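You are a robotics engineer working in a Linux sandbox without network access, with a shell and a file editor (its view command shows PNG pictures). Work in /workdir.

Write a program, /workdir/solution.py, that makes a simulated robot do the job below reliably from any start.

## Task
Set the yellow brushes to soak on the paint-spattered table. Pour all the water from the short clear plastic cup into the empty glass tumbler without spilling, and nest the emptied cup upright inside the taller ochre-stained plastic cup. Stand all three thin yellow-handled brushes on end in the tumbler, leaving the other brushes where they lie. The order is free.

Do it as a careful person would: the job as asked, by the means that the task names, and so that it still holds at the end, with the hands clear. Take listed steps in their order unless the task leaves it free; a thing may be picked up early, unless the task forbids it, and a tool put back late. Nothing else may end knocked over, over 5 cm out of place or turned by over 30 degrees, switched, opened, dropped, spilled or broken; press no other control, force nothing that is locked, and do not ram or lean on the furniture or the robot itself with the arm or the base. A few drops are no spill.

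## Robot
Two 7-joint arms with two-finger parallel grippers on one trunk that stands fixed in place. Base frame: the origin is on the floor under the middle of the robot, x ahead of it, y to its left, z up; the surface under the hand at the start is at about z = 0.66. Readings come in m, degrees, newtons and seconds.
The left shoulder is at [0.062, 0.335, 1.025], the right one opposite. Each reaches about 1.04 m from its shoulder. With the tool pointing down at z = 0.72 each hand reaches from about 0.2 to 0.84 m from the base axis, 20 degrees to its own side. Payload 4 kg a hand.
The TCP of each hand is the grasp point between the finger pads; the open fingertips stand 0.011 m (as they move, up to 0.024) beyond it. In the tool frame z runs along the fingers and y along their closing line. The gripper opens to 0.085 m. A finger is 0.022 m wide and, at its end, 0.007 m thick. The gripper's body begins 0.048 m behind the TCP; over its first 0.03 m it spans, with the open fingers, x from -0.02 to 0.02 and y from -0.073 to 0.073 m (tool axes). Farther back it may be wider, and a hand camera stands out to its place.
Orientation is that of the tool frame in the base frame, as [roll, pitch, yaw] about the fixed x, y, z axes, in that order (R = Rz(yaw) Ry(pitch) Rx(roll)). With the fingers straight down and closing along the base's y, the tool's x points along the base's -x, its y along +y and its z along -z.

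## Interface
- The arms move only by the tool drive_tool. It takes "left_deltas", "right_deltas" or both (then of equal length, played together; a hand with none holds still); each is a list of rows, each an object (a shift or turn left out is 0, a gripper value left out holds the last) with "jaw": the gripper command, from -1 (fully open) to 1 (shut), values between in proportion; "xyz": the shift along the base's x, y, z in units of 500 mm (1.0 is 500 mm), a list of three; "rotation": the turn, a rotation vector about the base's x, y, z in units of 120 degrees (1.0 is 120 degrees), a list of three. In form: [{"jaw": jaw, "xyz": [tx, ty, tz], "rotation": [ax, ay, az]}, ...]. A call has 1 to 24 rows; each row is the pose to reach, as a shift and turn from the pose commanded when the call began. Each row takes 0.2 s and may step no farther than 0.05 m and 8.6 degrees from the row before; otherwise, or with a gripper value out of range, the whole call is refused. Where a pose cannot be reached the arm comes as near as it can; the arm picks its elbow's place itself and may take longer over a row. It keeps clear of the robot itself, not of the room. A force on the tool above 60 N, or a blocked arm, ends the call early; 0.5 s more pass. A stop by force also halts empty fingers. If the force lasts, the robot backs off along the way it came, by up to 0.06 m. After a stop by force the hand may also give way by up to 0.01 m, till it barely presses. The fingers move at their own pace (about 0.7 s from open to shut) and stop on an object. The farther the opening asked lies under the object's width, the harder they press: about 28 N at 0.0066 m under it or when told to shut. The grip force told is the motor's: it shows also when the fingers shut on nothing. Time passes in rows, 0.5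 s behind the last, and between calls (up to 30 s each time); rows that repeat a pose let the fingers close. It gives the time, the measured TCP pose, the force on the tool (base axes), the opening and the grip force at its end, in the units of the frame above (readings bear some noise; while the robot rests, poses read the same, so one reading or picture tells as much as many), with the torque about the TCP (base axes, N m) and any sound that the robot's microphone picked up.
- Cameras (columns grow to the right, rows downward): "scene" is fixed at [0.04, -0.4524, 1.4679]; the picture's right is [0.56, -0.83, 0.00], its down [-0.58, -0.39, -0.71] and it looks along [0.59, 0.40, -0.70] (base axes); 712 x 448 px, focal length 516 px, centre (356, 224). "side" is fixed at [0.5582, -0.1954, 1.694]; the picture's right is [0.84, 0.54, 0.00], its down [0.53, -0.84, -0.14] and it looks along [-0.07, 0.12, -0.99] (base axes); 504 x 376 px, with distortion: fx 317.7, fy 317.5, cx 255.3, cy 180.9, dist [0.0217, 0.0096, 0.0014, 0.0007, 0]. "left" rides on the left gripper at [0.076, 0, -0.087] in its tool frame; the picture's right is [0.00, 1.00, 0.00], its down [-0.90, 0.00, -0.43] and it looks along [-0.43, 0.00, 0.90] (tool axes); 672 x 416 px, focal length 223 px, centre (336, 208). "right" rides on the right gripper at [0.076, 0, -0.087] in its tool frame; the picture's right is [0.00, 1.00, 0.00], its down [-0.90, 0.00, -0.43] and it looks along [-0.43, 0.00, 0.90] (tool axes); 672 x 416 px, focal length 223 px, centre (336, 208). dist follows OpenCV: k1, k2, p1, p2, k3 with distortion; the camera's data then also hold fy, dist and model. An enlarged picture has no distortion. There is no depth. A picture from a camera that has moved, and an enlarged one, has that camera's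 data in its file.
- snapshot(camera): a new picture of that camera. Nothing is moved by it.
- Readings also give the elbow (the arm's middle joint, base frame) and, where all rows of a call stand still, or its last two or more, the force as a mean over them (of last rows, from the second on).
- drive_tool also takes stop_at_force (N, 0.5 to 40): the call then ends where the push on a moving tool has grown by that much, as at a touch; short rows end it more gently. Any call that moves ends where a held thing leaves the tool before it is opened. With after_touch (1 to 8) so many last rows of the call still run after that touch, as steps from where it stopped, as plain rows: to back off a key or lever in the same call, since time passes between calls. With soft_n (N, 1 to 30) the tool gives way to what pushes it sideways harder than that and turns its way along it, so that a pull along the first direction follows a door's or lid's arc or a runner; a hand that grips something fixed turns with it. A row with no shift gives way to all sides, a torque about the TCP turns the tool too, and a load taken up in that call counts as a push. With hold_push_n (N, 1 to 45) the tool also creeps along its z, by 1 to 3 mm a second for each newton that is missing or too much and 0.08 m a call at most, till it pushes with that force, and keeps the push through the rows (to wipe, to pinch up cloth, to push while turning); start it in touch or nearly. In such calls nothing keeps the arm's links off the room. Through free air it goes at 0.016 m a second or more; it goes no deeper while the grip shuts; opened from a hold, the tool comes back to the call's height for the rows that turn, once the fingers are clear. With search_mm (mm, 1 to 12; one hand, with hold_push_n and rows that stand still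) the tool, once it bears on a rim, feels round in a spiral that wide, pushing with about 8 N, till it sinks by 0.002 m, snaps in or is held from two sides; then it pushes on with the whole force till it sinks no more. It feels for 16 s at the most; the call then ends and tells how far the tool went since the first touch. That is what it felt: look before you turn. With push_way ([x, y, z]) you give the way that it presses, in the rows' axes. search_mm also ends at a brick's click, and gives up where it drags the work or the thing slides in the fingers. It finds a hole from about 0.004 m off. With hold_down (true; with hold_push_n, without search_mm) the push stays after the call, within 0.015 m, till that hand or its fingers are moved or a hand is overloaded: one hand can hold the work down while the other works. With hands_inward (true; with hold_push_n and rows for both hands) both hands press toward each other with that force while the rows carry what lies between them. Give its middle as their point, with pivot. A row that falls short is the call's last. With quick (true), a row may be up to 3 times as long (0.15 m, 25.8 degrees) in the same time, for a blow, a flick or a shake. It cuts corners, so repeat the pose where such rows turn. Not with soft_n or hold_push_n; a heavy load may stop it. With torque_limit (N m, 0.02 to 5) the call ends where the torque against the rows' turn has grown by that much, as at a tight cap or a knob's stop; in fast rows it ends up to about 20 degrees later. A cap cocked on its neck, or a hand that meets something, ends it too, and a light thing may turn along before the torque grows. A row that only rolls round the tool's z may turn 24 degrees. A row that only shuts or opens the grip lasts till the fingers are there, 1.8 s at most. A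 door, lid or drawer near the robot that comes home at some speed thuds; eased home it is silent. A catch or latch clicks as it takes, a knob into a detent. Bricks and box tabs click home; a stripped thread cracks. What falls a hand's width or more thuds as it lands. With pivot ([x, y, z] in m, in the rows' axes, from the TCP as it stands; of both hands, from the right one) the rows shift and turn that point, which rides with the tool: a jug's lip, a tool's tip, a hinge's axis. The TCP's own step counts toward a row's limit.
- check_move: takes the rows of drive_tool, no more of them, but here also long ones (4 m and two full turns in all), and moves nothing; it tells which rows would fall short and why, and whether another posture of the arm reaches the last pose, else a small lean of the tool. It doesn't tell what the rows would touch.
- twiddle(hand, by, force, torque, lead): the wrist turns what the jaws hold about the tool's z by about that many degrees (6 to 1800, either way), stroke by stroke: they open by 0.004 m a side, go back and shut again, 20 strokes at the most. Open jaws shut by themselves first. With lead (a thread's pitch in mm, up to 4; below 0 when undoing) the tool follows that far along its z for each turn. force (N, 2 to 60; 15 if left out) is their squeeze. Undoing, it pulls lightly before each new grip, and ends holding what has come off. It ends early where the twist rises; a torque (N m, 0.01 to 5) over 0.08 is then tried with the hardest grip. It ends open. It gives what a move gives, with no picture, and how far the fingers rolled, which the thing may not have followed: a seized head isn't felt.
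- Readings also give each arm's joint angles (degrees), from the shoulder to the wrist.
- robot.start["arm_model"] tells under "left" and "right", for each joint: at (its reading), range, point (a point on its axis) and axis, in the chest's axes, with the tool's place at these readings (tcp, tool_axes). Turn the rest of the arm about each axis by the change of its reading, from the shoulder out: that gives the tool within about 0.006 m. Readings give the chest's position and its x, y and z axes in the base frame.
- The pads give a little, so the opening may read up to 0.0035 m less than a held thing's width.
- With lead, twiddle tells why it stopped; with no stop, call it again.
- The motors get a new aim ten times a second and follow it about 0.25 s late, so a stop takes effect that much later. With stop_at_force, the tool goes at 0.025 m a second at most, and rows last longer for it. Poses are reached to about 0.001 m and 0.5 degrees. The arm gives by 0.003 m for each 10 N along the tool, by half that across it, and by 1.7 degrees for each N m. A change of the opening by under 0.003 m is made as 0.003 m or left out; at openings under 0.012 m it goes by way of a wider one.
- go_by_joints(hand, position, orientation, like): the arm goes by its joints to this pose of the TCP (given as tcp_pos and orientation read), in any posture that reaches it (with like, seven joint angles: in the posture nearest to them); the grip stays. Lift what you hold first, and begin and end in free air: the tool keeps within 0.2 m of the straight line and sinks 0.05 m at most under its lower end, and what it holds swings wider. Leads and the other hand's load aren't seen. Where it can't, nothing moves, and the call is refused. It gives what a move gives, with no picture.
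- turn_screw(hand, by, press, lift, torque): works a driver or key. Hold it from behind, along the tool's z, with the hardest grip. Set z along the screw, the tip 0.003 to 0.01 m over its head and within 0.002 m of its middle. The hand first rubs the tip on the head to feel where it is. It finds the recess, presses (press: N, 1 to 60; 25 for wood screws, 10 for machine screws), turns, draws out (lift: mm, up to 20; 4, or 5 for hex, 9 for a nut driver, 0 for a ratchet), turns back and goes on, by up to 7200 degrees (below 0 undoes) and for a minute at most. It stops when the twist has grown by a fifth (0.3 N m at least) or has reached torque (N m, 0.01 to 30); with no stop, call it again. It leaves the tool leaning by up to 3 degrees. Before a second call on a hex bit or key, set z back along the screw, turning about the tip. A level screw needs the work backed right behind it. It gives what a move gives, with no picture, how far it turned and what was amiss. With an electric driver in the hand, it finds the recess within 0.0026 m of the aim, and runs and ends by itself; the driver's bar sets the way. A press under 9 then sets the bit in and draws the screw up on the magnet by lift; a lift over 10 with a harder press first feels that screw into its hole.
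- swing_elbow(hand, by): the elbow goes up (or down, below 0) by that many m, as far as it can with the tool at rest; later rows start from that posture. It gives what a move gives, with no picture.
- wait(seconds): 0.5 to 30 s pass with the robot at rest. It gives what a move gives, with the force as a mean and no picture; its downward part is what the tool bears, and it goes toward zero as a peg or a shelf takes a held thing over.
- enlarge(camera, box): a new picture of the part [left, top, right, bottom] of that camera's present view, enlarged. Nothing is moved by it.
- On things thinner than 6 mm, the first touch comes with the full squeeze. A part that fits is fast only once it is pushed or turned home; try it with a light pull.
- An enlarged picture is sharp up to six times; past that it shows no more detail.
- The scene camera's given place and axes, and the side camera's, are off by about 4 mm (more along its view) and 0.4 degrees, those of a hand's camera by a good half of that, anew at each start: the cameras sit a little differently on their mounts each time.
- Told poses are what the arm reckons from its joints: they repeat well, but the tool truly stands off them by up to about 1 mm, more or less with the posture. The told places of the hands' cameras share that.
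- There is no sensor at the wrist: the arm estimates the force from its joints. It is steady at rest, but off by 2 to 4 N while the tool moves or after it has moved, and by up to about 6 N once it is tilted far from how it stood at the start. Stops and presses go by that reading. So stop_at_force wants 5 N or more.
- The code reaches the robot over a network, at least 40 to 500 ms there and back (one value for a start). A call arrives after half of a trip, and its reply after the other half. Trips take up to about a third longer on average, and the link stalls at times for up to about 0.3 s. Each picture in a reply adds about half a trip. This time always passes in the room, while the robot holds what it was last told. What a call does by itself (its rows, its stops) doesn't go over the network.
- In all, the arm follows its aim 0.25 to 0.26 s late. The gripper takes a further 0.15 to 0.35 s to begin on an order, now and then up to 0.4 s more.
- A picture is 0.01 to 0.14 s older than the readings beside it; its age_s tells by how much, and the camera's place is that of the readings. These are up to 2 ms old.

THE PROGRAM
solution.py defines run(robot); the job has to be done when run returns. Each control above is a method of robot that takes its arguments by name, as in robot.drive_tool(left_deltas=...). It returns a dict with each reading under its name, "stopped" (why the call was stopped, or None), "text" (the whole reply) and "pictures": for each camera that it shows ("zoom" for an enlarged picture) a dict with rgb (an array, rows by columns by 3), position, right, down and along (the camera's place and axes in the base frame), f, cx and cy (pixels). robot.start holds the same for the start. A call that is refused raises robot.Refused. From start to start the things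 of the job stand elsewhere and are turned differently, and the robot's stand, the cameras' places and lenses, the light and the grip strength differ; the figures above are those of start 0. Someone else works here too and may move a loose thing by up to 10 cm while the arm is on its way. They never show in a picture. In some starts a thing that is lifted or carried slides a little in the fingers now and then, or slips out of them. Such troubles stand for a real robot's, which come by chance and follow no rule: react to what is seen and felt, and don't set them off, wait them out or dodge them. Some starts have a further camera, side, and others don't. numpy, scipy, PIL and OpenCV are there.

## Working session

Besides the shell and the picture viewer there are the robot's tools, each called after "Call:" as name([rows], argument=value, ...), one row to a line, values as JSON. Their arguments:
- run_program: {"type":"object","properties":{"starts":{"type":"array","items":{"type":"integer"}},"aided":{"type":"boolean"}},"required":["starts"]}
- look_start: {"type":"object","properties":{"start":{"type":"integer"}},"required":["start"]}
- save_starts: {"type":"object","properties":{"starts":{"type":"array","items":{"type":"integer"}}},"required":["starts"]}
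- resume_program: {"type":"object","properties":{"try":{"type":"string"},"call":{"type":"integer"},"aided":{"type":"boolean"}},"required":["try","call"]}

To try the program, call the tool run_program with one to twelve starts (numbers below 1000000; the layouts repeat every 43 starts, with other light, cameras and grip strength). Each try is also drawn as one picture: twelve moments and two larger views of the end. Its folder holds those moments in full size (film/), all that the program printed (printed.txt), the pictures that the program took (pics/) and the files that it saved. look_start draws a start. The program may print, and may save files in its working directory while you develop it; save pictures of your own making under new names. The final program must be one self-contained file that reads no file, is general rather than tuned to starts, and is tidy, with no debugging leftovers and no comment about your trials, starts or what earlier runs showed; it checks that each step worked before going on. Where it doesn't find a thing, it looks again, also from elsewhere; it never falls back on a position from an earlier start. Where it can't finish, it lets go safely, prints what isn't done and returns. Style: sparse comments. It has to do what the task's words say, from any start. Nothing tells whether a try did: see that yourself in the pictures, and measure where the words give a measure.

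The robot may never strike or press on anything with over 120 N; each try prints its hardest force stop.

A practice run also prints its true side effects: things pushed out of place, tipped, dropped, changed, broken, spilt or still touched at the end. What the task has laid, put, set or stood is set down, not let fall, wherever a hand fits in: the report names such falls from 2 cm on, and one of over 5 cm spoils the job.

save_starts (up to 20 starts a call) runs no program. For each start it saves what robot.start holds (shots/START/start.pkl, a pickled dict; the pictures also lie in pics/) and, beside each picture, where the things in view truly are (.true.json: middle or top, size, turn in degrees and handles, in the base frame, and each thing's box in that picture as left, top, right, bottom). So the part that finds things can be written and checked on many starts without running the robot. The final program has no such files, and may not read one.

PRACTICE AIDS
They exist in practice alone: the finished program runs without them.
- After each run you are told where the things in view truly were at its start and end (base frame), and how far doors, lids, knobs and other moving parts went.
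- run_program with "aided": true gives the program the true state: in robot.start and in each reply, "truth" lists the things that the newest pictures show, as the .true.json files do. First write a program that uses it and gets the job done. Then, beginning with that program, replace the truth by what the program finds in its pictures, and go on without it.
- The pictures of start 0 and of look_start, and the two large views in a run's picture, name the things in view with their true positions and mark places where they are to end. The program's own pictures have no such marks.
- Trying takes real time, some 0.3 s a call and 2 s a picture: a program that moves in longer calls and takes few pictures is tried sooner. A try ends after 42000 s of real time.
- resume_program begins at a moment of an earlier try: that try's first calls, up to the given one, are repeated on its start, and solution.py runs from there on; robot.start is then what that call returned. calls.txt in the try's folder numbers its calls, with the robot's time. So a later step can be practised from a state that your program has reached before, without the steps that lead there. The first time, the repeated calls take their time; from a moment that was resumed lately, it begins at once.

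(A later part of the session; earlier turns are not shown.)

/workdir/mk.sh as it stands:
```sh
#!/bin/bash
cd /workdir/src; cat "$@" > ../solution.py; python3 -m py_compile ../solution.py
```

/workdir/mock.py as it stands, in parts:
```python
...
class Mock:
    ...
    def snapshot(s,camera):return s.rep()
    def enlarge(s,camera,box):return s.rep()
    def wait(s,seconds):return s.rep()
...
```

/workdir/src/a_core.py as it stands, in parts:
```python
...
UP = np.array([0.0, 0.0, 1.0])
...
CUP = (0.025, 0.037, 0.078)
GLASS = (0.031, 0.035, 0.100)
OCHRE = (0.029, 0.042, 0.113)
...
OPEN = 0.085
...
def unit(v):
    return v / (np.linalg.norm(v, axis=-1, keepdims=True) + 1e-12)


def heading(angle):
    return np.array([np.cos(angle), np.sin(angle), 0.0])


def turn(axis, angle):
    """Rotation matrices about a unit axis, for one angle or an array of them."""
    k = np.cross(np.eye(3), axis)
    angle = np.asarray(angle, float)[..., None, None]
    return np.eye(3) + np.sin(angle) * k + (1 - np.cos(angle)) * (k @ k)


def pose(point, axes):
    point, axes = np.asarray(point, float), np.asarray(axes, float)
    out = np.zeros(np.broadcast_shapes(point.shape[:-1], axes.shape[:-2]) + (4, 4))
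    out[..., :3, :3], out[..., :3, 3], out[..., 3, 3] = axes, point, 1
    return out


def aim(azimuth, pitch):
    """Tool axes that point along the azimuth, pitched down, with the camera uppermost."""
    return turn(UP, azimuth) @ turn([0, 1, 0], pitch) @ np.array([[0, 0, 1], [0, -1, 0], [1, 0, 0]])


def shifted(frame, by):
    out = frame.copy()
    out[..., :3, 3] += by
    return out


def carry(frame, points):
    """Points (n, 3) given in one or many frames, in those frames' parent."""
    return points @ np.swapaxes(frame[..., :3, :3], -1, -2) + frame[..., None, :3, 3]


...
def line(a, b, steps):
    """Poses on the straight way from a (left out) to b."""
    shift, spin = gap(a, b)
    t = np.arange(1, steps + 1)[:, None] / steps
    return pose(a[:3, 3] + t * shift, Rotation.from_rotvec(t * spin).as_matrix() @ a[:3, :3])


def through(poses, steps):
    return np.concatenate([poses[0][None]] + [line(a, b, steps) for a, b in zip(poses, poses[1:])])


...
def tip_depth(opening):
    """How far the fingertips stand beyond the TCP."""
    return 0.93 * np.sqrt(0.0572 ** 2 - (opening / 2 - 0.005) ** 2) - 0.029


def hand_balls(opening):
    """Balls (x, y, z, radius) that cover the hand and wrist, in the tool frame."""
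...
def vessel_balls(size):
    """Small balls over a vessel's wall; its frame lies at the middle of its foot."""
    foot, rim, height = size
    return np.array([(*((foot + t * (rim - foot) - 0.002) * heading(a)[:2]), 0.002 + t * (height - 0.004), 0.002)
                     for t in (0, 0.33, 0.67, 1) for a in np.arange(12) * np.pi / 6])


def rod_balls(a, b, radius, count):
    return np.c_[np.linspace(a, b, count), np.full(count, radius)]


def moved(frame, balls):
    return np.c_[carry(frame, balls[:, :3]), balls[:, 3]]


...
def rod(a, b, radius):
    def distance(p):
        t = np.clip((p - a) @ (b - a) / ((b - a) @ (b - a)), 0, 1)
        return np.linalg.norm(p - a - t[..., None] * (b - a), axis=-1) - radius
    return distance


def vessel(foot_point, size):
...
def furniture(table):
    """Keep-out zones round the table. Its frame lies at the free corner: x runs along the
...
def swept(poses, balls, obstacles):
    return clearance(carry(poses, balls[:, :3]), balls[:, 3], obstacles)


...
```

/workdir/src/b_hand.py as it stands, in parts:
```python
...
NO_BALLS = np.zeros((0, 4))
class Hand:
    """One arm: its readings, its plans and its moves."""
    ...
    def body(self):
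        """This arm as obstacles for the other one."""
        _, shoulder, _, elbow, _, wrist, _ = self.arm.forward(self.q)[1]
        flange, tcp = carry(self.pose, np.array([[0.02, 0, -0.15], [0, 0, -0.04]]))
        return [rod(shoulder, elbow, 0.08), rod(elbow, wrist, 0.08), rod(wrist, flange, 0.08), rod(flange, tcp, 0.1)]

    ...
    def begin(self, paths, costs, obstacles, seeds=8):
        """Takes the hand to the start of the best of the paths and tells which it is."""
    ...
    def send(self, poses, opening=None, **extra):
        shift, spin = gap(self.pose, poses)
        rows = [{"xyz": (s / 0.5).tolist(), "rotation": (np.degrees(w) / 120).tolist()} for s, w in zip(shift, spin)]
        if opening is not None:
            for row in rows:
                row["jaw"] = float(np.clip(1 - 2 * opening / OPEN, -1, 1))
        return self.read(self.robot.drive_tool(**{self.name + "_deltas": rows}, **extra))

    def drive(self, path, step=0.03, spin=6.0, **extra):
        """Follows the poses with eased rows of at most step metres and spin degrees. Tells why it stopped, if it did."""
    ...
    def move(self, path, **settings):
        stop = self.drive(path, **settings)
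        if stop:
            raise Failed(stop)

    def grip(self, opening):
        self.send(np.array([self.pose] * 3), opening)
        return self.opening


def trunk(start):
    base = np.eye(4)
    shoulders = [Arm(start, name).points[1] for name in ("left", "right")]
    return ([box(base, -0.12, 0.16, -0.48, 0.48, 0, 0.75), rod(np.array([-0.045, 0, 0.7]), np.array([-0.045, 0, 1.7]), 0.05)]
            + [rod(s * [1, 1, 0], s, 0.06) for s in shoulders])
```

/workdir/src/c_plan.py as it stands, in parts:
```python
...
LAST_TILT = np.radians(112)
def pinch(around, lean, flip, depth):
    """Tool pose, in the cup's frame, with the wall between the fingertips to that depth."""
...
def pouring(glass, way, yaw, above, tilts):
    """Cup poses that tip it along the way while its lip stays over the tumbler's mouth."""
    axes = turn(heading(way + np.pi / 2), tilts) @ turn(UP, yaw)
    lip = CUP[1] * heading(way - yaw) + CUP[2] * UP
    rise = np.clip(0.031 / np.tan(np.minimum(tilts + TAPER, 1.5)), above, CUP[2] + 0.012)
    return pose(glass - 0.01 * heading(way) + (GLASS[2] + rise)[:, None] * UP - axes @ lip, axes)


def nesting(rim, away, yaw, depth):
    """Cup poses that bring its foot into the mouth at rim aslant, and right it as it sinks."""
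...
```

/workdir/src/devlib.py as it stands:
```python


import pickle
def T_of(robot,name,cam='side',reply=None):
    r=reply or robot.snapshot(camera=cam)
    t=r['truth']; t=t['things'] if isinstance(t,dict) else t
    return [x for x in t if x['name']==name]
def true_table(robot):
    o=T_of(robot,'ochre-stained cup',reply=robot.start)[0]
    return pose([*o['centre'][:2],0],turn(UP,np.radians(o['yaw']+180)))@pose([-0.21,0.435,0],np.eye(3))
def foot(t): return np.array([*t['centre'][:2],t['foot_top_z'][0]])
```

View /workdir/v/a.png

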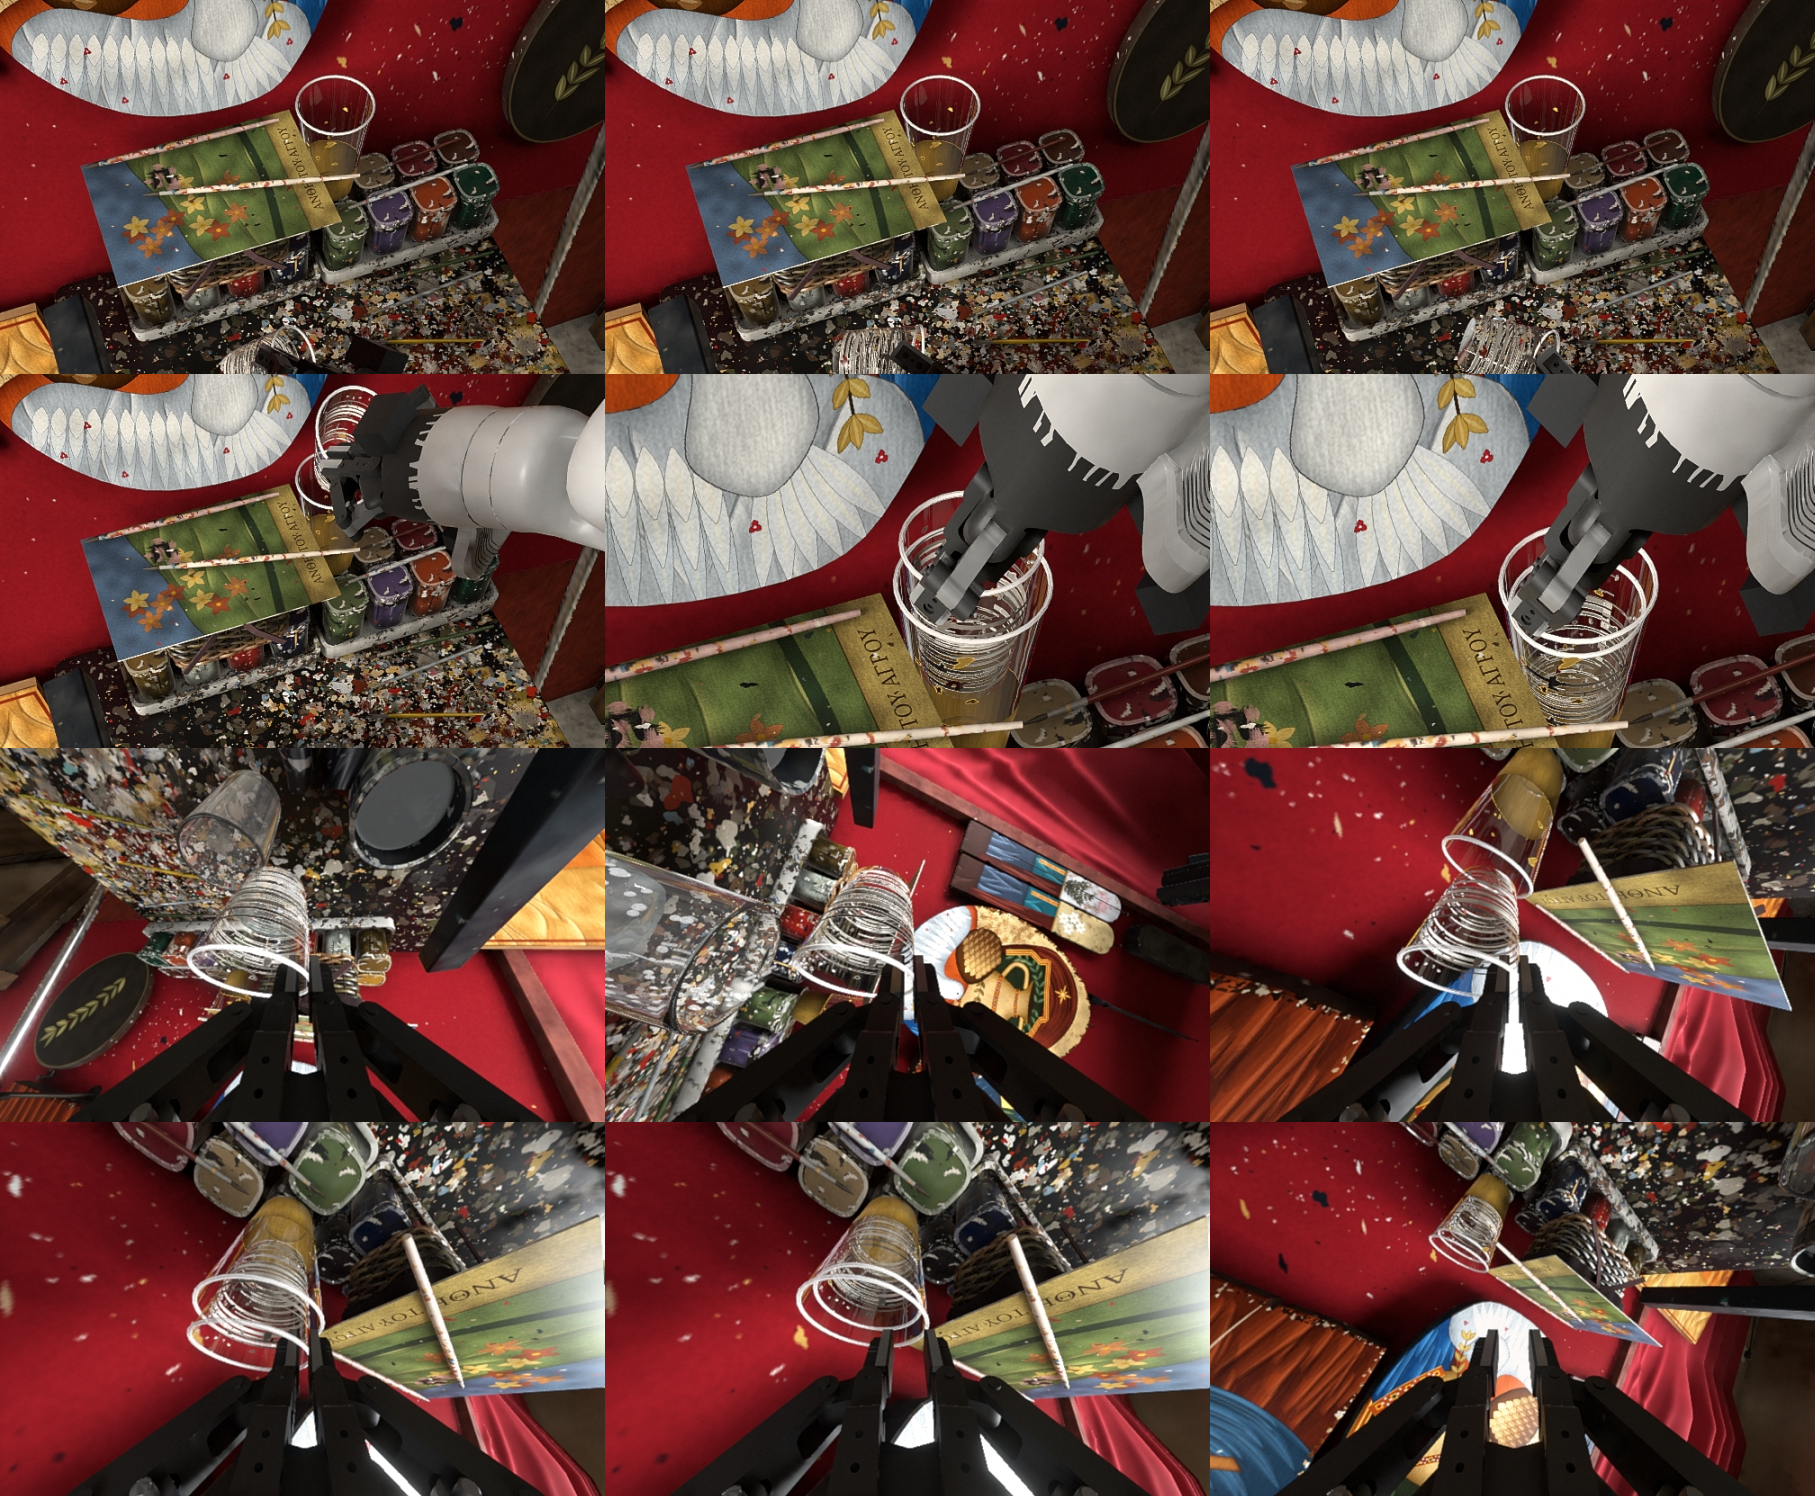

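```bash
cd /workdir; cat >> src/c_plan.py <<'E'


# ---------------------------------------------------------------- the brushes' motions

BRUSH_RADIUS = 0.003
GLASS_FLOOR = 0.009


def brush_grasp(reach, slant):
    """Tool pose, in the brush's frame, that far from its tip. That frame lies at the tip of the
    bristles, with x along the handle and z up while the brush lies on the table."""
    axes = turn([0, 1, 0], slant) @ np.diag([1.0, -1, -1])
    lowest = tip_depth(0.005) * np.cos(slant) + 0.011 * abs(np.sin(slant))
    height = lowest - BRUSH_RADIUS + 0.0005
    return pose([reach + height * np.tan(slant), 0, height], axes)


def standing(glass, way, lean, spin):
    """Brush poses that lower its tip into the tumbler and leave it leaning along the way."""
    out = np.array([-0.003, -0.003, -0.008, -0.014, -0.019])
    heights = GLASS[2] + np.array([0.045, 0.02, -0.01, -0.05, GLASS_FLOOR + 0.005 - GLASS[2]])
    leans = np.minimum(lean, np.radians([14, 14, 14, 18, 30]))
    axes = turn(heading(way + np.pi / 2), leans) @ turn(UP, way + spin) @ turn([0, 1, 0], -np.pi / 2)
    return pose(glass + out[:, None] * heading(way) + heights[:, None] * UP, axes)


def leaning(glass, way, length):
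    """The two ends of a brush at rest in the tumbler."""
    tip = glass + GLASS_FLOOR * UP - 0.025 * heading(way)
    return tip, tip + length * unit(glass + GLASS[2] * UP + 0.029 * heading(way) - tip)
E
cat >> src/devlib.py <<'E'
LOG=[]
def things(r):
    t=r.get('truth',[]); return t['things'] if isinstance(t,dict) else t
def proj_(c,P):
    P=np.asarray(P,float)-c['position'];z=P@c['along']
    return np.stack([c['cx']+c['f']*(P@c['right'])/z,c['cy']+c['f']*(P@c['down'])/z],-1)
def cam_of(H,start):
    c=start['pictures'][H.name];T0=pose(start[H.name+'_tcp_pos'],Rotation.from_euler('xyz',start[H.name+'_orientation'],degrees=True).as_matrix())
    M=H.pose@np.linalg.inv(T0);d=dict(c);d['position']=carry(M,c['position'][None])[0]
    for k in('right','down','along'):d[k]=M[:3,:3]@c[k]
    return d
def shot(robot,H,tag,pts=None,box=None):
    if pts is not None:
        px=proj_(cam_of(H,robot.start),pts);lo=np.clip(px.min(0),0,[640,400]);hi=np.clip(px.max(0),lo+16,[672,416])
        box=[int(lo[0]),int(lo[1]),int(hi[0]),int(hi[1])]
    r=robot.snapshot(camera=H.name) if box is None else robot.enlarge(camera=H.name,box=box)
    c=r['pictures'][H.name if box is None else 'zoom']
    LOG.append(dict(tag=tag,cam=c,truth=things(r),hand=H.name,poses={h.name:h.pose for h in HANDS},opening=HANDS[0].opening,box=box))
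    return things(r)
def ring(p,r): return p+r*np.array([heading(a) for a in np.arange(12)*np.pi/6])
HANDS=[]
E
cat > src/x2.py <<'E'

def run(robot):
    try: job(robot)
    finally:
        if hasattr(robot,'arm'):return
        pickle.dump(LOG,open('log.pkl','wb'))
def job(robot):
    table=true_table(robot);a0=np.arctan2(table[1,0],table[0,0])
    at=lambda *p:carry(table,np.array([p]))[0]
    W,G,O=[foot(T_of(robot,n,reply=robot.start)[0]) for n in('plastic water cup','brush glass','ochre-stained cup')]
    H,L=Hand(robot,'right'),Hand(robot,'left');HANDS[:]=[H,L]
    def get(T,n):
        t=[x for x in T if x['name']==n];return t[0] if t else None
    def cupshow(tag,held=None):
        t=get(shot(robot,H,tag),'plastic water cup')
        if t is None: print(tag,'cup unseen',H.opening);return
        e=(np.linalg.inv(H.pose)@np.r_[t['centre'],1])[:3]-(np.linalg.inv(held)@[0,0,0.039,1])[:3]
        print(tag,'t',H.reply['t'],'w',H.opening,H.reply['right_grasp_force'],'err',(e*1000).round(),'tilt',t['tilt'],flush=True)
    def wherecheck(tag,T,n,old):
        t=get(T,n)
        if t is None or t['tilt']>5:return old
        if np.linalg.norm(foot(t)[:2]-old[:2])>0.003: print('MOVED',n,'at',tag,H.reply['t'],(foot(t)-old).round(3))
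        return foot(t)
    room=furniture(table)+trunk(robot.start)
    obs=room+[vessel(G,GLASS),vessel(O,OCHRE)]
    def watch(d):
        tgt=at(0.31,-0.15,0.82)
        Rs=[(aim(a0+np.radians(a),np.radians(b))@turn(UP,np.radians(c)),0.08*(b-45)+0.02*abs(a+110)) for a in(-120,-110,-100) for b in (45,50,55,60,65) for c in (0,90,270)]
        L.begin(np.array([[pose(tgt-d*R[:,2],R)] for R,_ in Rs]),[c for _,c in Rs],obs+H.body())
    watch(0.5)
    obs+=L.body();room+=L.body()
    def survey(tag,p,tgt):
        Rs=[]
        for a in range(0,360,30):
            z=unit(at(*tgt)-at(*p));x=unit(np.cross(np.cross(z,heading(a0+np.radians(a))),z));Rs.append(np.stack([x,np.cross(z,x),z],1))
        H.begin(np.array([[pose(at(*p)-R@[0.076,0,-0.087],R)] for R in Rs]),[0]*12,obs)
        return shot(robot,H,tag)
    survey('sv1',(0.12,-0.17,1.08),(0.13,-0.17,0.66))
    shot(robot,H,'sv1a',np.array([at(x,y,0.66) for x in(-0.02,0.19) for y in(0.02,-0.35)]))
    shot(robot,H,'sv1b',np.array([at(x,y,0.66) for x in(0.15,0.36) for y in(0.02,-0.35)]))
    shot(robot,H,'sv1g',ring(at(0.31,-0.18,0.75),0.13))
    shot(robot,L,'Lg',ring(at(0.31,-0.18,0.75),0.13))
    survey('sv2',(0.3,-0.13,1.04),(0.3,-0.17,0.66))
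    T=shot(robot,H,'sv2g',ring(at(0.31,-0.18,0.75),0.13))
    W=wherecheck('sv2',T,'plastic water cup',W);G=wherecheck('sv2',T,'brush glass',G)
    cb=vessel_balls(CUP);hb=hand_balls(0.006);tilts=np.linspace(0,LAST_TILT,9)
    def pours(held,cup,lead):
        out=[]
        around=np.arctan2(held[1,3],held[0,3])
        for way in a0+np.radians(range(0,360,30)):
          for yaw in np.radians(range(-150,151,30)):
            if np.cos(around+yaw-way)>0.2: continue
            C=pouring(G,way,yaw,0.02,tilts)
            c2=min(swept(C@held,hb,obs).min(),swept(C,cb,obs).min()+0.003)
            if c2<0.008: continue
            D=np.concatenate([lead,line(lead[-1],C[0],5)])
            c3=min(swept(D@held,hb,obs).min(),swept(D[-6:],cb,obs).min()+0.003)
            if c3<0.003: continue
            out.append((np.concatenate([D,C[1:]])@held,min(c2,c3),way,yaw))
        return out
    for attempt in range(3):
        obs=room+[vessel(G,GLASS),vessel(O,OCHRE)]
        cup=pose(W,np.eye(3));paths=[];costs=[];info=[]
        up=shifted(cup,0.025*UP+0.012*table[:3,1]);high=shifted(cup,0.115*UP+0.03*table[:3,1]);lead=through([cup,up,high],2)[1:]
        for psi in np.radians(range(0,360,15)):
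          for lean in np.radians((-32,32)):
            for flip in (0,1):
                held=pinch(a0+psi,lean,flip,0.02);g=cup@held
                if held[2,0]>0: continue
                P=through([shifted(g,-0.045*g[:3,2]),g],2)
                c=swept(P,hand_balls(0.024),obs).min()
                if c<0.004: continue
                for Q,c2,way,yaw in pours(held,cup,lead):
                    paths.append(np.concatenate([P,Q]));costs.append(-60*min(c,c2,0.02)+0.2*abs(yaw));info.append((held,way,yaw,np.degrees([psi,lean,way-a0,yaw]).round(),flip,round(c,3),round(c2,3)))
        H.grip(0.024)
        k=H.begin(np.array(paths),costs,obs+[vessel(W,CUP)],4)
        P=paths[k];held,way,yaw=info[k][:3];print(len(paths),info[k][3:])
        T=shot(robot,H,'precup');shot(robot,H,'precupz',ring(W+0.078*UP,0.06))
        W2=wherecheck('precup',T,'plastic water cup',W);G2=wherecheck('precup',T,'brush glass',G)
        ok=np.linalg.norm(W2-W)<0.003 and np.linalg.norm(G2-G)<0.003;W,G=W2,G2
        if ok:break
    H.move(P[2],step=0.015);cupshow('astride',held)
    H.send(H.pose[None],0.0);cupshow('grip',held)
    H.move(P[3:5],step=0.015);cupshow('lift1',held)
    H.move(P[5:7],step=0.015);cupshow('lift2',held)
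    G=wherecheck('lift2',LOG[-1]['truth'],'brush glass',G)
    C=pouring(G,way,yaw,0.02,np.linspace(0,LAST_TILT,29))
    H.move(C[0]@held,step=0.015);cupshow('over',held)
    T=shot(robot,H,'overg',ring(G+0.1*UP,0.07));shot(robot,L,'Loverg',ring(G+0.1*UP,0.1))
    G=wherecheck('over',T,'brush glass',G)
    C=pouring(G,way,yaw,0.02,np.linspace(0,LAST_TILT,29))
    for a,b in((0,8),(8,15),(15,22),(22,29)):
        H.move(C[a:b]@held,spin=3);cupshow('tilt%d'%(4*(b-1)),held)
    robot.wait(seconds=1.5)
    H.move(C[::-1]@held);cupshow('back',held)
    H.load=moved(np.linalg.inv(held),cb)
    paths=[];costs=[];info=[]
    rim=O+OCHRE[2]*UP
    for yaw in np.radians(range(0,360,5)):
        C=nesting(rim,a0+np.pi/2,yaw,CUP[2]-0.022)
        c=min(swept(C@held,hb,room).min(),swept(C,cb,room).min()+0.004)
        if c>0.002: paths.append(C@held);costs.append(-200*min(c,0.02));info.append((np.degrees(yaw).round(),round(c,3)))
    k=H.begin(np.array(paths),costs,obs);print(info[k]);P=paths[k]
    cupshow('prenest',held);T=shot(robot,H,'prenestz',ring(rim,0.07));wherecheck('prenest',T,'ochre-stained cup',O)
    H.move(P[:3],step=0.02);cupshow('above',held);wherecheck('above',LOG[-1]['truth'],'ochre-stained cup',O)
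    H.move(P[3:],step=0.008,spin=3);cupshow('in',held)
    H.grip(0.02);H.load=NO_BALLS
    H.move([shifted(P[-1],-0.04*P[-1][:3,2]),shifted(P[-1],-0.06*P[-1][:3,2]+0.06*table[:3,1])],step=0.02)
    shot(robot,H,'nested',ring(rim,0.07))
    stood=[]
    def lying(T): return sorted([t for t in T if t['name']=='fine brush' and t['centre'][2]<0.68 and t['tilt']<10 and round(t['size'][0],3) in (0.26,0.193,0.168) and t['size'][0] not in [s[0] for s in stood]],key=lambda t:-t['size'][0])
    def bframe(t):
        d=heading(np.radians(t['yaw']));return pose(np.array(t['centre'])+d*t['size'][0]/2,turn(UP,np.radians(t['yaw'])+np.pi))
    for attempt in range(7):
        if len(stood)==3:break
        H.grip(OPEN)
        T=survey('bsv',(0.12,-0.17,1.08),(0.13,-0.17,0.66));G=wherecheck('bsv',T,'brush glass',G)
        B=lying(T)
        if not B: print('none lying');break
        obs=room+[vessel(G,GLASS),vessel(O,OCHRE)]+[rod(*leaning(G,w,l),0.012) for l,w in stood]
        t=B[0];F=bframe(t);Ln=t['size'][0]
        others=[rod(*carry(bframe(o),np.array([[0,0,0],[o['size'][0],0,0]])),0.003) for o in B[1:]]
        paths=[];costs=[];info=[]
        for reach in np.arange(0.125,Ln-0.02,0.015):
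            for slant in np.radians((0,-12,12)):
                held=brush_grasp(reach,slant);g=F@held
                P=through([shifted(g,0.09*UP),g],3);c=swept(P,hand_balls(0.02),obs[1:]+others).min()
                if c>0.001: paths.append(P);costs.append(-100*min(c,0.012)+10*abs(slant)+10*abs(reach-0.14));info.append((held,round(reach,3),np.degrees(slant).round(),round(c,3)))
        k=H.begin(np.array(paths),costs,obs,12);held=info[k][0];P=paths[k];print('brush',Ln,info[k][1:],np.degrees(H.q).round())
        T=shot(robot,H,'prebrush');shot(robot,H,'prebrushz',box=[250,30,422,356])
        t2=[x for x in lying(T) if x['size'][0]==Ln]
        if t2 and np.abs(bframe(t2[0])-F).max()>0.02 or t2 and np.abs(bframe(t2[0])-F)[:3,3].max()>0.003: print('MOVED brush',t,t2[0]);continue
        H.grip(0.02)
        H.move(shifted(P[-1],0.008*UP),step=0.02)
        T=shot(robot,H,'lowbrush')
        stop=H.drive(shifted(P[-1],-0.006*UP),step=0.005,stop_at_force=5)
        print('touch',stop and stop[:60],'dz %.1f'%(1000*(H.pose[2,3]-P[-1][2,3])),H.reply['right_ft_force'])
        H.move(shifted(H.pose,0.0015*UP))
        H.send(H.pose[None],0.0)
        def bshow(tag):
            T=shot(robot,H,tag);t=[x for x in T if x['name']=='fine brush' and x['size'][0]==Ln]
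            e=(np.linalg.inv(H.pose)@np.r_[t[0]['centre'],1])[:3]-(np.linalg.inv(held)@[Ln/2,0,0,1])[:3] if t else np.zeros(3)
            print(' ',tag,'t',H.reply['t'],'w',H.opening,H.reply['right_grasp_force'],'err',(e*1000).round(),t and (t[0]['tilt'],t[0]['foot_top_z']),flush=True)
            return np.linalg.norm(e)<0.04
        bshow('bgrip')
        stop=H.drive(P[0],step=0.02)
        if stop:print(stop)
        if not bshow('blift'):continue
        H.load=moved(np.linalg.inv(held),rod_balls([0,0,0],[Ln,0,0],0.008,12))
        paths=[];costs=[];info=[]
        lean=np.radians(22 if not stood else 14)
        for way in a0+np.radians(range(-80,61,10)):
            if any(abs(way-w)<np.radians(35) for _,w in stood):continue
            for spin in np.radians((-40,-20,0,20,40)):
                P=standing(G,way,lean,spin)@held;P=np.concatenate([P,shifted(P[-1],-0.05*P[-1][:3,2]+0.01*UP)[None]])
                c=swept(P,hand_balls(0.02),obs).min()
                if c>0.004: paths.append(P);costs.append(-100*min(c,0.015)+abs(way-a0+0.2)+abs(spin));info.append((way,np.degrees([way-a0,spin]).round(),round(c,3)))
        try:k=H.begin(np.array(paths),costs,obs,4)
        except Failed as e: print('FAILED',e);H.load=NO_BALLS;continue
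        P=paths[k];print('  stand',info[k][1:],np.degrees(H.q).round())
        ok=bshow('babove');G2=wherecheck('babove',LOG[-1]['truth'],'brush glass',G)
        shot(robot,L,'Lbabove',np.vstack([ring(G+0.1*UP,0.07),ring(G+0.4*UP,0.1)]))
        H.load=NO_BALLS
        if not ok:continue
        P=shifted(P,G2-G);G=G2
        H.move(P[1:5],step=0.015);bshow('bin')
        shot(robot,L,'Lbin',np.vstack([ring(G,0.07),ring(G+0.28*UP,0.12)]))
        H.grip(0.02);H.move(P[5],step=0.015)
        T=shot(robot,L,'Lstood',np.vstack([ring(G,0.07),ring(G+0.28*UP,0.14)]));shot(robot,H,'stood')
        stood.append((Ln,info[k][0]))
        print('  now',[(x['size'][0],(np.array(x['centre'])-G).round(3).tolist(),x['tilt'],x['foot_top_z'][0]) for x in T if x['name']=='fine brush' and x['tilt']>20])
    obs=room+[vessel(G,GLASS),vessel(O,OCHRE)]+[rod(*leaning(G,w,l),0.012) for l,w in stood]
    survey('end',(0.12,-0.17,1.08),(0.2,-0.17,0.66));shot(robot,H,'endz',ring(G+0.15*UP,0.16))
E
./mk.sh a_core.py b_hand.py c_plan.py devlib.py x2.py; sed -i 's/if not bshow(.blift.):continue/if not bshow("blift") and not hasattr(robot,"arm"):continue/; s/if not ok:continue/if not ok and not hasattr(robot,"arm"):continue/' src/x2.py;  ./mk.sh a_core.py b_hand.py c_plan.py devlib.py x2.py; sed -i 's/        if hasattr(robot,.arm.):return/        pass/; s/^        pickle.dump(LOG,open/        if not hasattr(robot,"arm"):pickle.dump(LOG,open/' src/x2.py; ./mk.sh a_core.py b_hand.py c_plan.py devlib.py x2.py;  python3 mock.py 0 1 3 5 21 22 26 2>&1| grep -v ' err \|touch\|now' | cut -c1-200
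```

```text
41 (array([180.,  32.,  60.,  60.]), 1, np.float64(0.013), np.float64(0.011))
(np.float64(350.0), np.float64(0.008))
brush 0.26 (np.float64(0.14), np.float64(0.0), np.float64(0.04)) [ 17.  43. -21. 105.  24.  37.  -8.]
  stand (array([20.,  0.]), np.float64(0.02)) [ 12.  47.  19. 114.  68. -81. -24.]
brush 0.193 (np.float64(0.14), np.float64(0.0), np.float64(0.047)) [ 44.  39.  36. 121. 137. -33.  47.]
  stand (array([-50.,   0.]), np.float64(0.016)) [ 58.  45.  12. 121. -58. -61.   8.]
brush 0.168 (np.float64(0.14), np.float64(0.0), np.float64(0.072)) [  49.   56.   66.  111.  -63.   59. -107.]
Traceback (most recent call last):
  File "/workdir/mock.py", line 37, in <module>
    t=time.time();m=Mock(int(n),ns);ns['run'](m);print('start',n,'cpu %.1f'%(time.time()-t),'calls',m.calls,'t %.0f'%m.st['t'])
                                    ~~~~~~~~~^^^
  File "solution.py", line 482, in run
    try: job(robot)
         ~~~^^^^^^^
  File "solution.py", line 637, in job
    try:k=H.begin(np.array(paths),costs,obs,4)
          ~~~~~~~^^^^^^^^^^^^^^^^^^^^^^^^^^^^^
  File "solution.py", line 335, in begin
    for index, postures in self.options(paths, costs, obstacles, seeds)[:12]:
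                           ~~~~~~~~~~~~^^^^^^^^^^^^^^^^^^^^^^^^^^^^^^^^
  File "solution.py", line 291, in options
    q = (self.arm.solve(q, paths[index, 0], 25) + np.pi) % (2 * np.pi) - np.pi
                           ~~~~~^^^^^^^^^^
IndexError: too many indices for array: array is 1-dimensional, but 2 were indexed
```

```bash
cd /workdir && ls && cat mk.sh && wc -l src/* && cat src/a_core.py
```

```text
__pycache__
geo.py
kin.py
mk.sh
mock.py
mont.py
ov.py
pics
runs
shots
solution.py
src
start0
study1.py
study2.py
study3.py
tab.py
v
#!/bin/bash
cd /workdir/src; cat "$@" > ../solution.py; python3 -m py_compile ../solution.py
  234 src/a_core.py
  149 src/b_hand.py
   64 src/c_plan.py
   32 src/devlib.py
   63 src/x1.py
  173 src/x2.py
  715 total
"""Pour the cup into the tumbler, nest the cup, and stand the yellow brushes in the water."""
import itertools

import cv2
import numpy as np
from scipy import ndimage, optimize
from scipy.spatial.transform import Rotation

UP = np.array([0.0, 0.0, 1.0])
TABLE_Z = 0.66
# Vessels: foot radius, rim radius, height.
CUP = (0.025, 0.037, 0.078)
GLASS = (0.031, 0.035, 0.100)
OCHRE = (0.029, 0.042, 0.113)
OCHRE_RIM_Z = 0.852
OPEN = 0.085


class Failed(Exception):
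    pass


# ---------------------------------------------------------------- poses

def unit(v):
    return v / (np.linalg.norm(v, axis=-1, keepdims=True) + 1e-12)


def heading(angle):
    return np.array([np.cos(angle), np.sin(angle), 0.0])


def turn(axis, angle):
    """Rotation matrices about a unit axis, for one angle or an array of them."""
    k = np.cross(np.eye(3), axis)
    angle = np.asarray(angle, float)[..., None, None]
    return np.eye(3) + np.sin(angle) * k + (1 - np.cos(angle)) * (k @ k)


def pose(point, axes):
    point, axes = np.asarray(point, float), np.asarray(axes, float)
    out = np.zeros(np.broadcast_shapes(point.shape[:-1], axes.shape[:-2]) + (4, 4))
    out[..., :3, :3], out[..., :3, 3], out[..., 3, 3] = axes, point, 1
    return out


def aim(azimuth, pitch):
    """Tool axes that point along the azimuth, pitched down, with the camera uppermost."""
    return turn(UP, azimuth) @ turn([0, 1, 0], pitch) @ np.array([[0, 0, 1], [0, -1, 0], [1, 0, 0]])


def shifted(frame, by):
    out = frame.copy()
    out[..., :3, 3] += by
    return out


def carry(frame, points):
    """Points (n, 3) given in one or many frames, in those frames' parent."""
    return points @ np.swapaxes(frame[..., :3, :3], -1, -2) + frame[..., None, :3, 3]


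def rotvec(matrix):
    return Rotation.from_matrix(matrix.reshape(-1, 3, 3)).as_rotvec().reshape(matrix.shape[:-1])


def gap(a, b):
    """Shift and rotation vector that lead from pose a to pose b."""
    return b[..., :3, 3] - a[..., :3, 3], rotvec(b[..., :3, :3] @ np.swapaxes(a[..., :3, :3], -1, -2))


def line(a, b, steps):
    """Poses on the straight way from a (left out) to b."""
    shift, spin = gap(a, b)
    t = np.arange(1, steps + 1)[:, None] / steps
    return pose(a[:3, 3] + t * shift, Rotation.from_rotvec(t * spin).as_matrix() @ a[:3, :3])


def through(poses, steps):
    return np.concatenate([poses[0][None]] + [line(a, b, steps) for a, b in zip(poses, poses[1:])])


# ---------------------------------------------------------------- shapes

def tip_depth(opening):
    """How far the fingertips stand beyond the TCP."""
    return 0.93 * np.sqrt(0.0572 ** 2 - (opening / 2 - 0.005) ** 2) - 0.029


def hand_balls(opening):
    """Balls (x, y, z, radius) that cover the hand and wrist, in the tool frame."""
    h, tip = opening / 2, tip_depth(opening)
    low, high = np.array([0, h + 0.018, tip - 0.052, 0.019]), np.array([0, 0.052 + 0.05 * h, -0.07 - 0.4 * h, 0.02])
    side = [(s * x, h + y, tip - z, r) for s in (-1, 1) for x, y, z, r in
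            ((0.0075, 0.0035, 0.0035, 0.005), (0.007, 0.005, 0.015, 0.006), (0.005, 0.007, 0.029, 0.008))]
    side += [low, (low + high) / 2, high, (0, 0.018, -0.078, 0.028), (-0.042, 0.008, -0.1, 0.021),
             (-0.042, 0.008, -0.116, 0.021), (0.06, 0.025, -0.162, 0.034)]
    middle = [(0.079, 0, -0.103, 0.026), (0, 0, -0.108, 0.044), (0, 0, -0.14, 0.052), (0, 0, -0.18, 0.058),
              (0, 0, -0.22, 0.06), (0, 0, -0.26, 0.064), (0, 0, -0.31, 0.082)]
    return np.vstack([side, np.array(side) * [1, -1, 1, 1], middle])


def vessel_balls(size):
    """Small balls over a vessel's wall; its frame lies at the middle of its foot."""
    foot, rim, height = size
    return np.array([(*((foot + t * (rim - foot) - 0.002) * heading(a)[:2]), 0.002 + t * (height - 0.004), 0.002)
                     for t in (0, 0.33, 0.67, 1) for a in np.arange(12) * np.pi / 6])


def rod_balls(a, b, radius, count):
    return np.c_[np.linspace(a, b, count), np.full(count, radius)]


def moved(frame, balls):
    return np.c_[carry(frame, balls[:, :3]), balls[:, 3]]


def box(frame, *bounds):
    bounds = np.reshape(bounds, (3, 2))
    middle, half = bounds.mean(1), np.diff(bounds)[:, 0] / 2

    def distance(p):
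        d = np.abs((p - frame[:3, 3]) @ frame[:3, :3] - middle) - half
        return np.linalg.norm(np.maximum(d, 0), axis=-1) + np.minimum(d.max(-1), 0)
    return distance


def rod(a, b, radius):
    def distance(p):
        t = np.clip((p - a) @ (b - a) / ((b - a) @ (b - a)), 0, 1)
        return np.linalg.norm(p - a - t[..., None] * (b - a), axis=-1) - radius
    return distance


def vessel(foot_point, size):
    foot, rim, height = size

    def distance(p):
        p = p - foot_point
        out = np.hypot(p[..., 0], p[..., 1]) - foot - (rim - foot) * np.clip(p[..., 2] / height, 0, 1)
        above = p[..., 2] - height
        return np.hypot(np.maximum(out, 0), np.maximum(above, 0)) + np.minimum(np.maximum(out, above), 0)
    return distance


def furniture(table):
    """Keep-out zones round the table. Its frame lies at the free corner: x runs along the
    front edge toward the easel, and y points away from the wall."""
    def at(*p):
        return carry(table, np.array([p]))[0]
    return [
        box(table, 0, 0.6, -0.48, 0, 0, TABLE_Z - 0.008),
        box(table, -0.005, 0.51, -0.48, -0.342, 0, 0.695),  # trays
        box(table, 0, 0.51, -0.48, -0.352, 0, 0.746),  # paint pots
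        box(table, 0.286, 0.446, -0.44, -0.315, 0.739, 0.845),  # basket
        box(table, 0.256, 0.49, -0.455, -0.292, 0.842, 0.848),  # card
        rod(at(0.217, -0.34, 0.849), at(0.44, -0.39, 0.849), 0.005),  # brush on the card
        box(table, 0.365, 0.49, -0.145, 0.02, 0, 0.708),  # rag
        vessel(at(0.479, -0.145, TABLE_Z), (0.058, 0.058, 0.075)),  # mug
        box(table, -2, 2, -1, -0.479, 0, 3),  # wall
        box(table, -0.32, 0.19, -1, -0.44, 0.965, 3),  # panels
        box(table, 0.19, 1, -1, -0.433, 0.96, 3),
        box(table, 0.25, 1, -1, -0.433, 0.875, 3),
        rod(at(-0.045, -0.235, 0.5), at(-0.094, -0.404, 1.19), 0.025),  # maulstick
        box(table, 0.53, 1, -1, 2, 0, 0.77),  # easel
        box(table, 0.55, 1, -0.125, 2, 0, 1.0),
        box(table, 0.59, 1, -0.125, 2, 0, 1.8),
        box(table, -2, -0.46, -1, 0.7, 0, 0.9),  # workbench
        box(table, -2, -0.55, -1, 0.1, 0, 1.6),
    ]


def clearance(centres, radii, obstacles):
    """Least distance between balls and obstacles, over the last axis of the balls."""
    return np.min([(distance(centres) - radii).min(-1) for distance in obstacles], axis=0)


def swept(poses, balls, obstacles):
    return clearance(carry(poses, balls[:, :3]), balls[:, 3], obstacles)


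class Arm:
    """Kinematics for batches of postures."""

    def __init__(self, start, hand):
        model = start["arm_model"][hand]
        chest, origin = np.array(start["chest axes"]).T, np.array(start["chest position"])
        self.zero = np.radians(model["at"])
        self.limits = np.radians(model["range"]).T
        self.points = np.array(model["point"]) @ chest.T + origin
        self.axes = unit(np.array(model["axis"]) @ chest.T)
        tool_axes = Rotation.from_matrix(chest @ np.array(model["tool_axes"]).T).as_matrix()
        self.tool = pose(chest @ model["tcp"] + origin, tool_axes)

    def forward(self, q):
        """Tool pose, joint points and joint axes."""
        frame, points, axes = pose(np.zeros(q.shape[:-1] + (3,)), np.eye(3)), [], []
        for i, (point, axis) in enumerate(zip(self.points, self.axes)):
            points.append(frame[..., :3, :3] @ point + frame[..., :3, 3])
            axes.append(frame[..., :3, :3] @ axis)
            spin = turn(axis, q[..., i] - self.zero[i])
            frame = frame @ pose(point - spin @ point, spin)
        return frame @ self.tool, np.stack(points, -2), np.stack(axes, -2)

    def solve(self, q, goal, rounds):
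        """Least-squares steps toward the goal, as the arm itself takes them."""
        for _ in range(rounds):
            tool, points, axes = self.forward(q)
            jacobian = np.concatenate([np.cross(axes, tool[..., None, :3, 3] - points), axes], -1)
            error = np.concatenate(gap(tool, goal), -1)[..., None]
            square = np.swapaxes(jacobian, -1, -2) @ jacobian + 1e-4 * np.eye(6)
            step = (jacobian @ np.linalg.solve(square, error))[..., 0]
            q = q + step / np.maximum(1, np.abs(step).max(-1, keepdims=True) / 0.5)
        return q

    def follow(self, q, paths):
        """Postures (n, steps, 7) along the paths, and whether each path is reached throughout."""
        postures = []
        for k in range(paths.shape[1]):
            q = self.solve(q, paths[:, k], 3)
            postures.append(q)
        postures = np.stack(postures, 1)
        shift, spin = gap(self.forward(postures)[0], paths)
        return postures, (np.abs(shift).max((1, 2)) < 0.001) & (np.abs(spin).max((1, 2)) < 0.01)

    def slack(self, q):
        return np.minimum(q - self.limits[0], self.limits[1] - q).min(-1)

    def links(self, q):
        """Ball centres along the upper arm and the forearm."""
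        points = self.forward(q)[1]
        shoulder, elbow, wrist = (points[..., i, None, :] for i in (1, 3, 5))
        return np.concatenate([shoulder + np.linspace(0.4, 1, 5)[:, None] * (elbow - shoulder),
                               elbow + np.linspace(0.2, 0.8, 4)[:, None] * (wrist - elbow)], -2)
```

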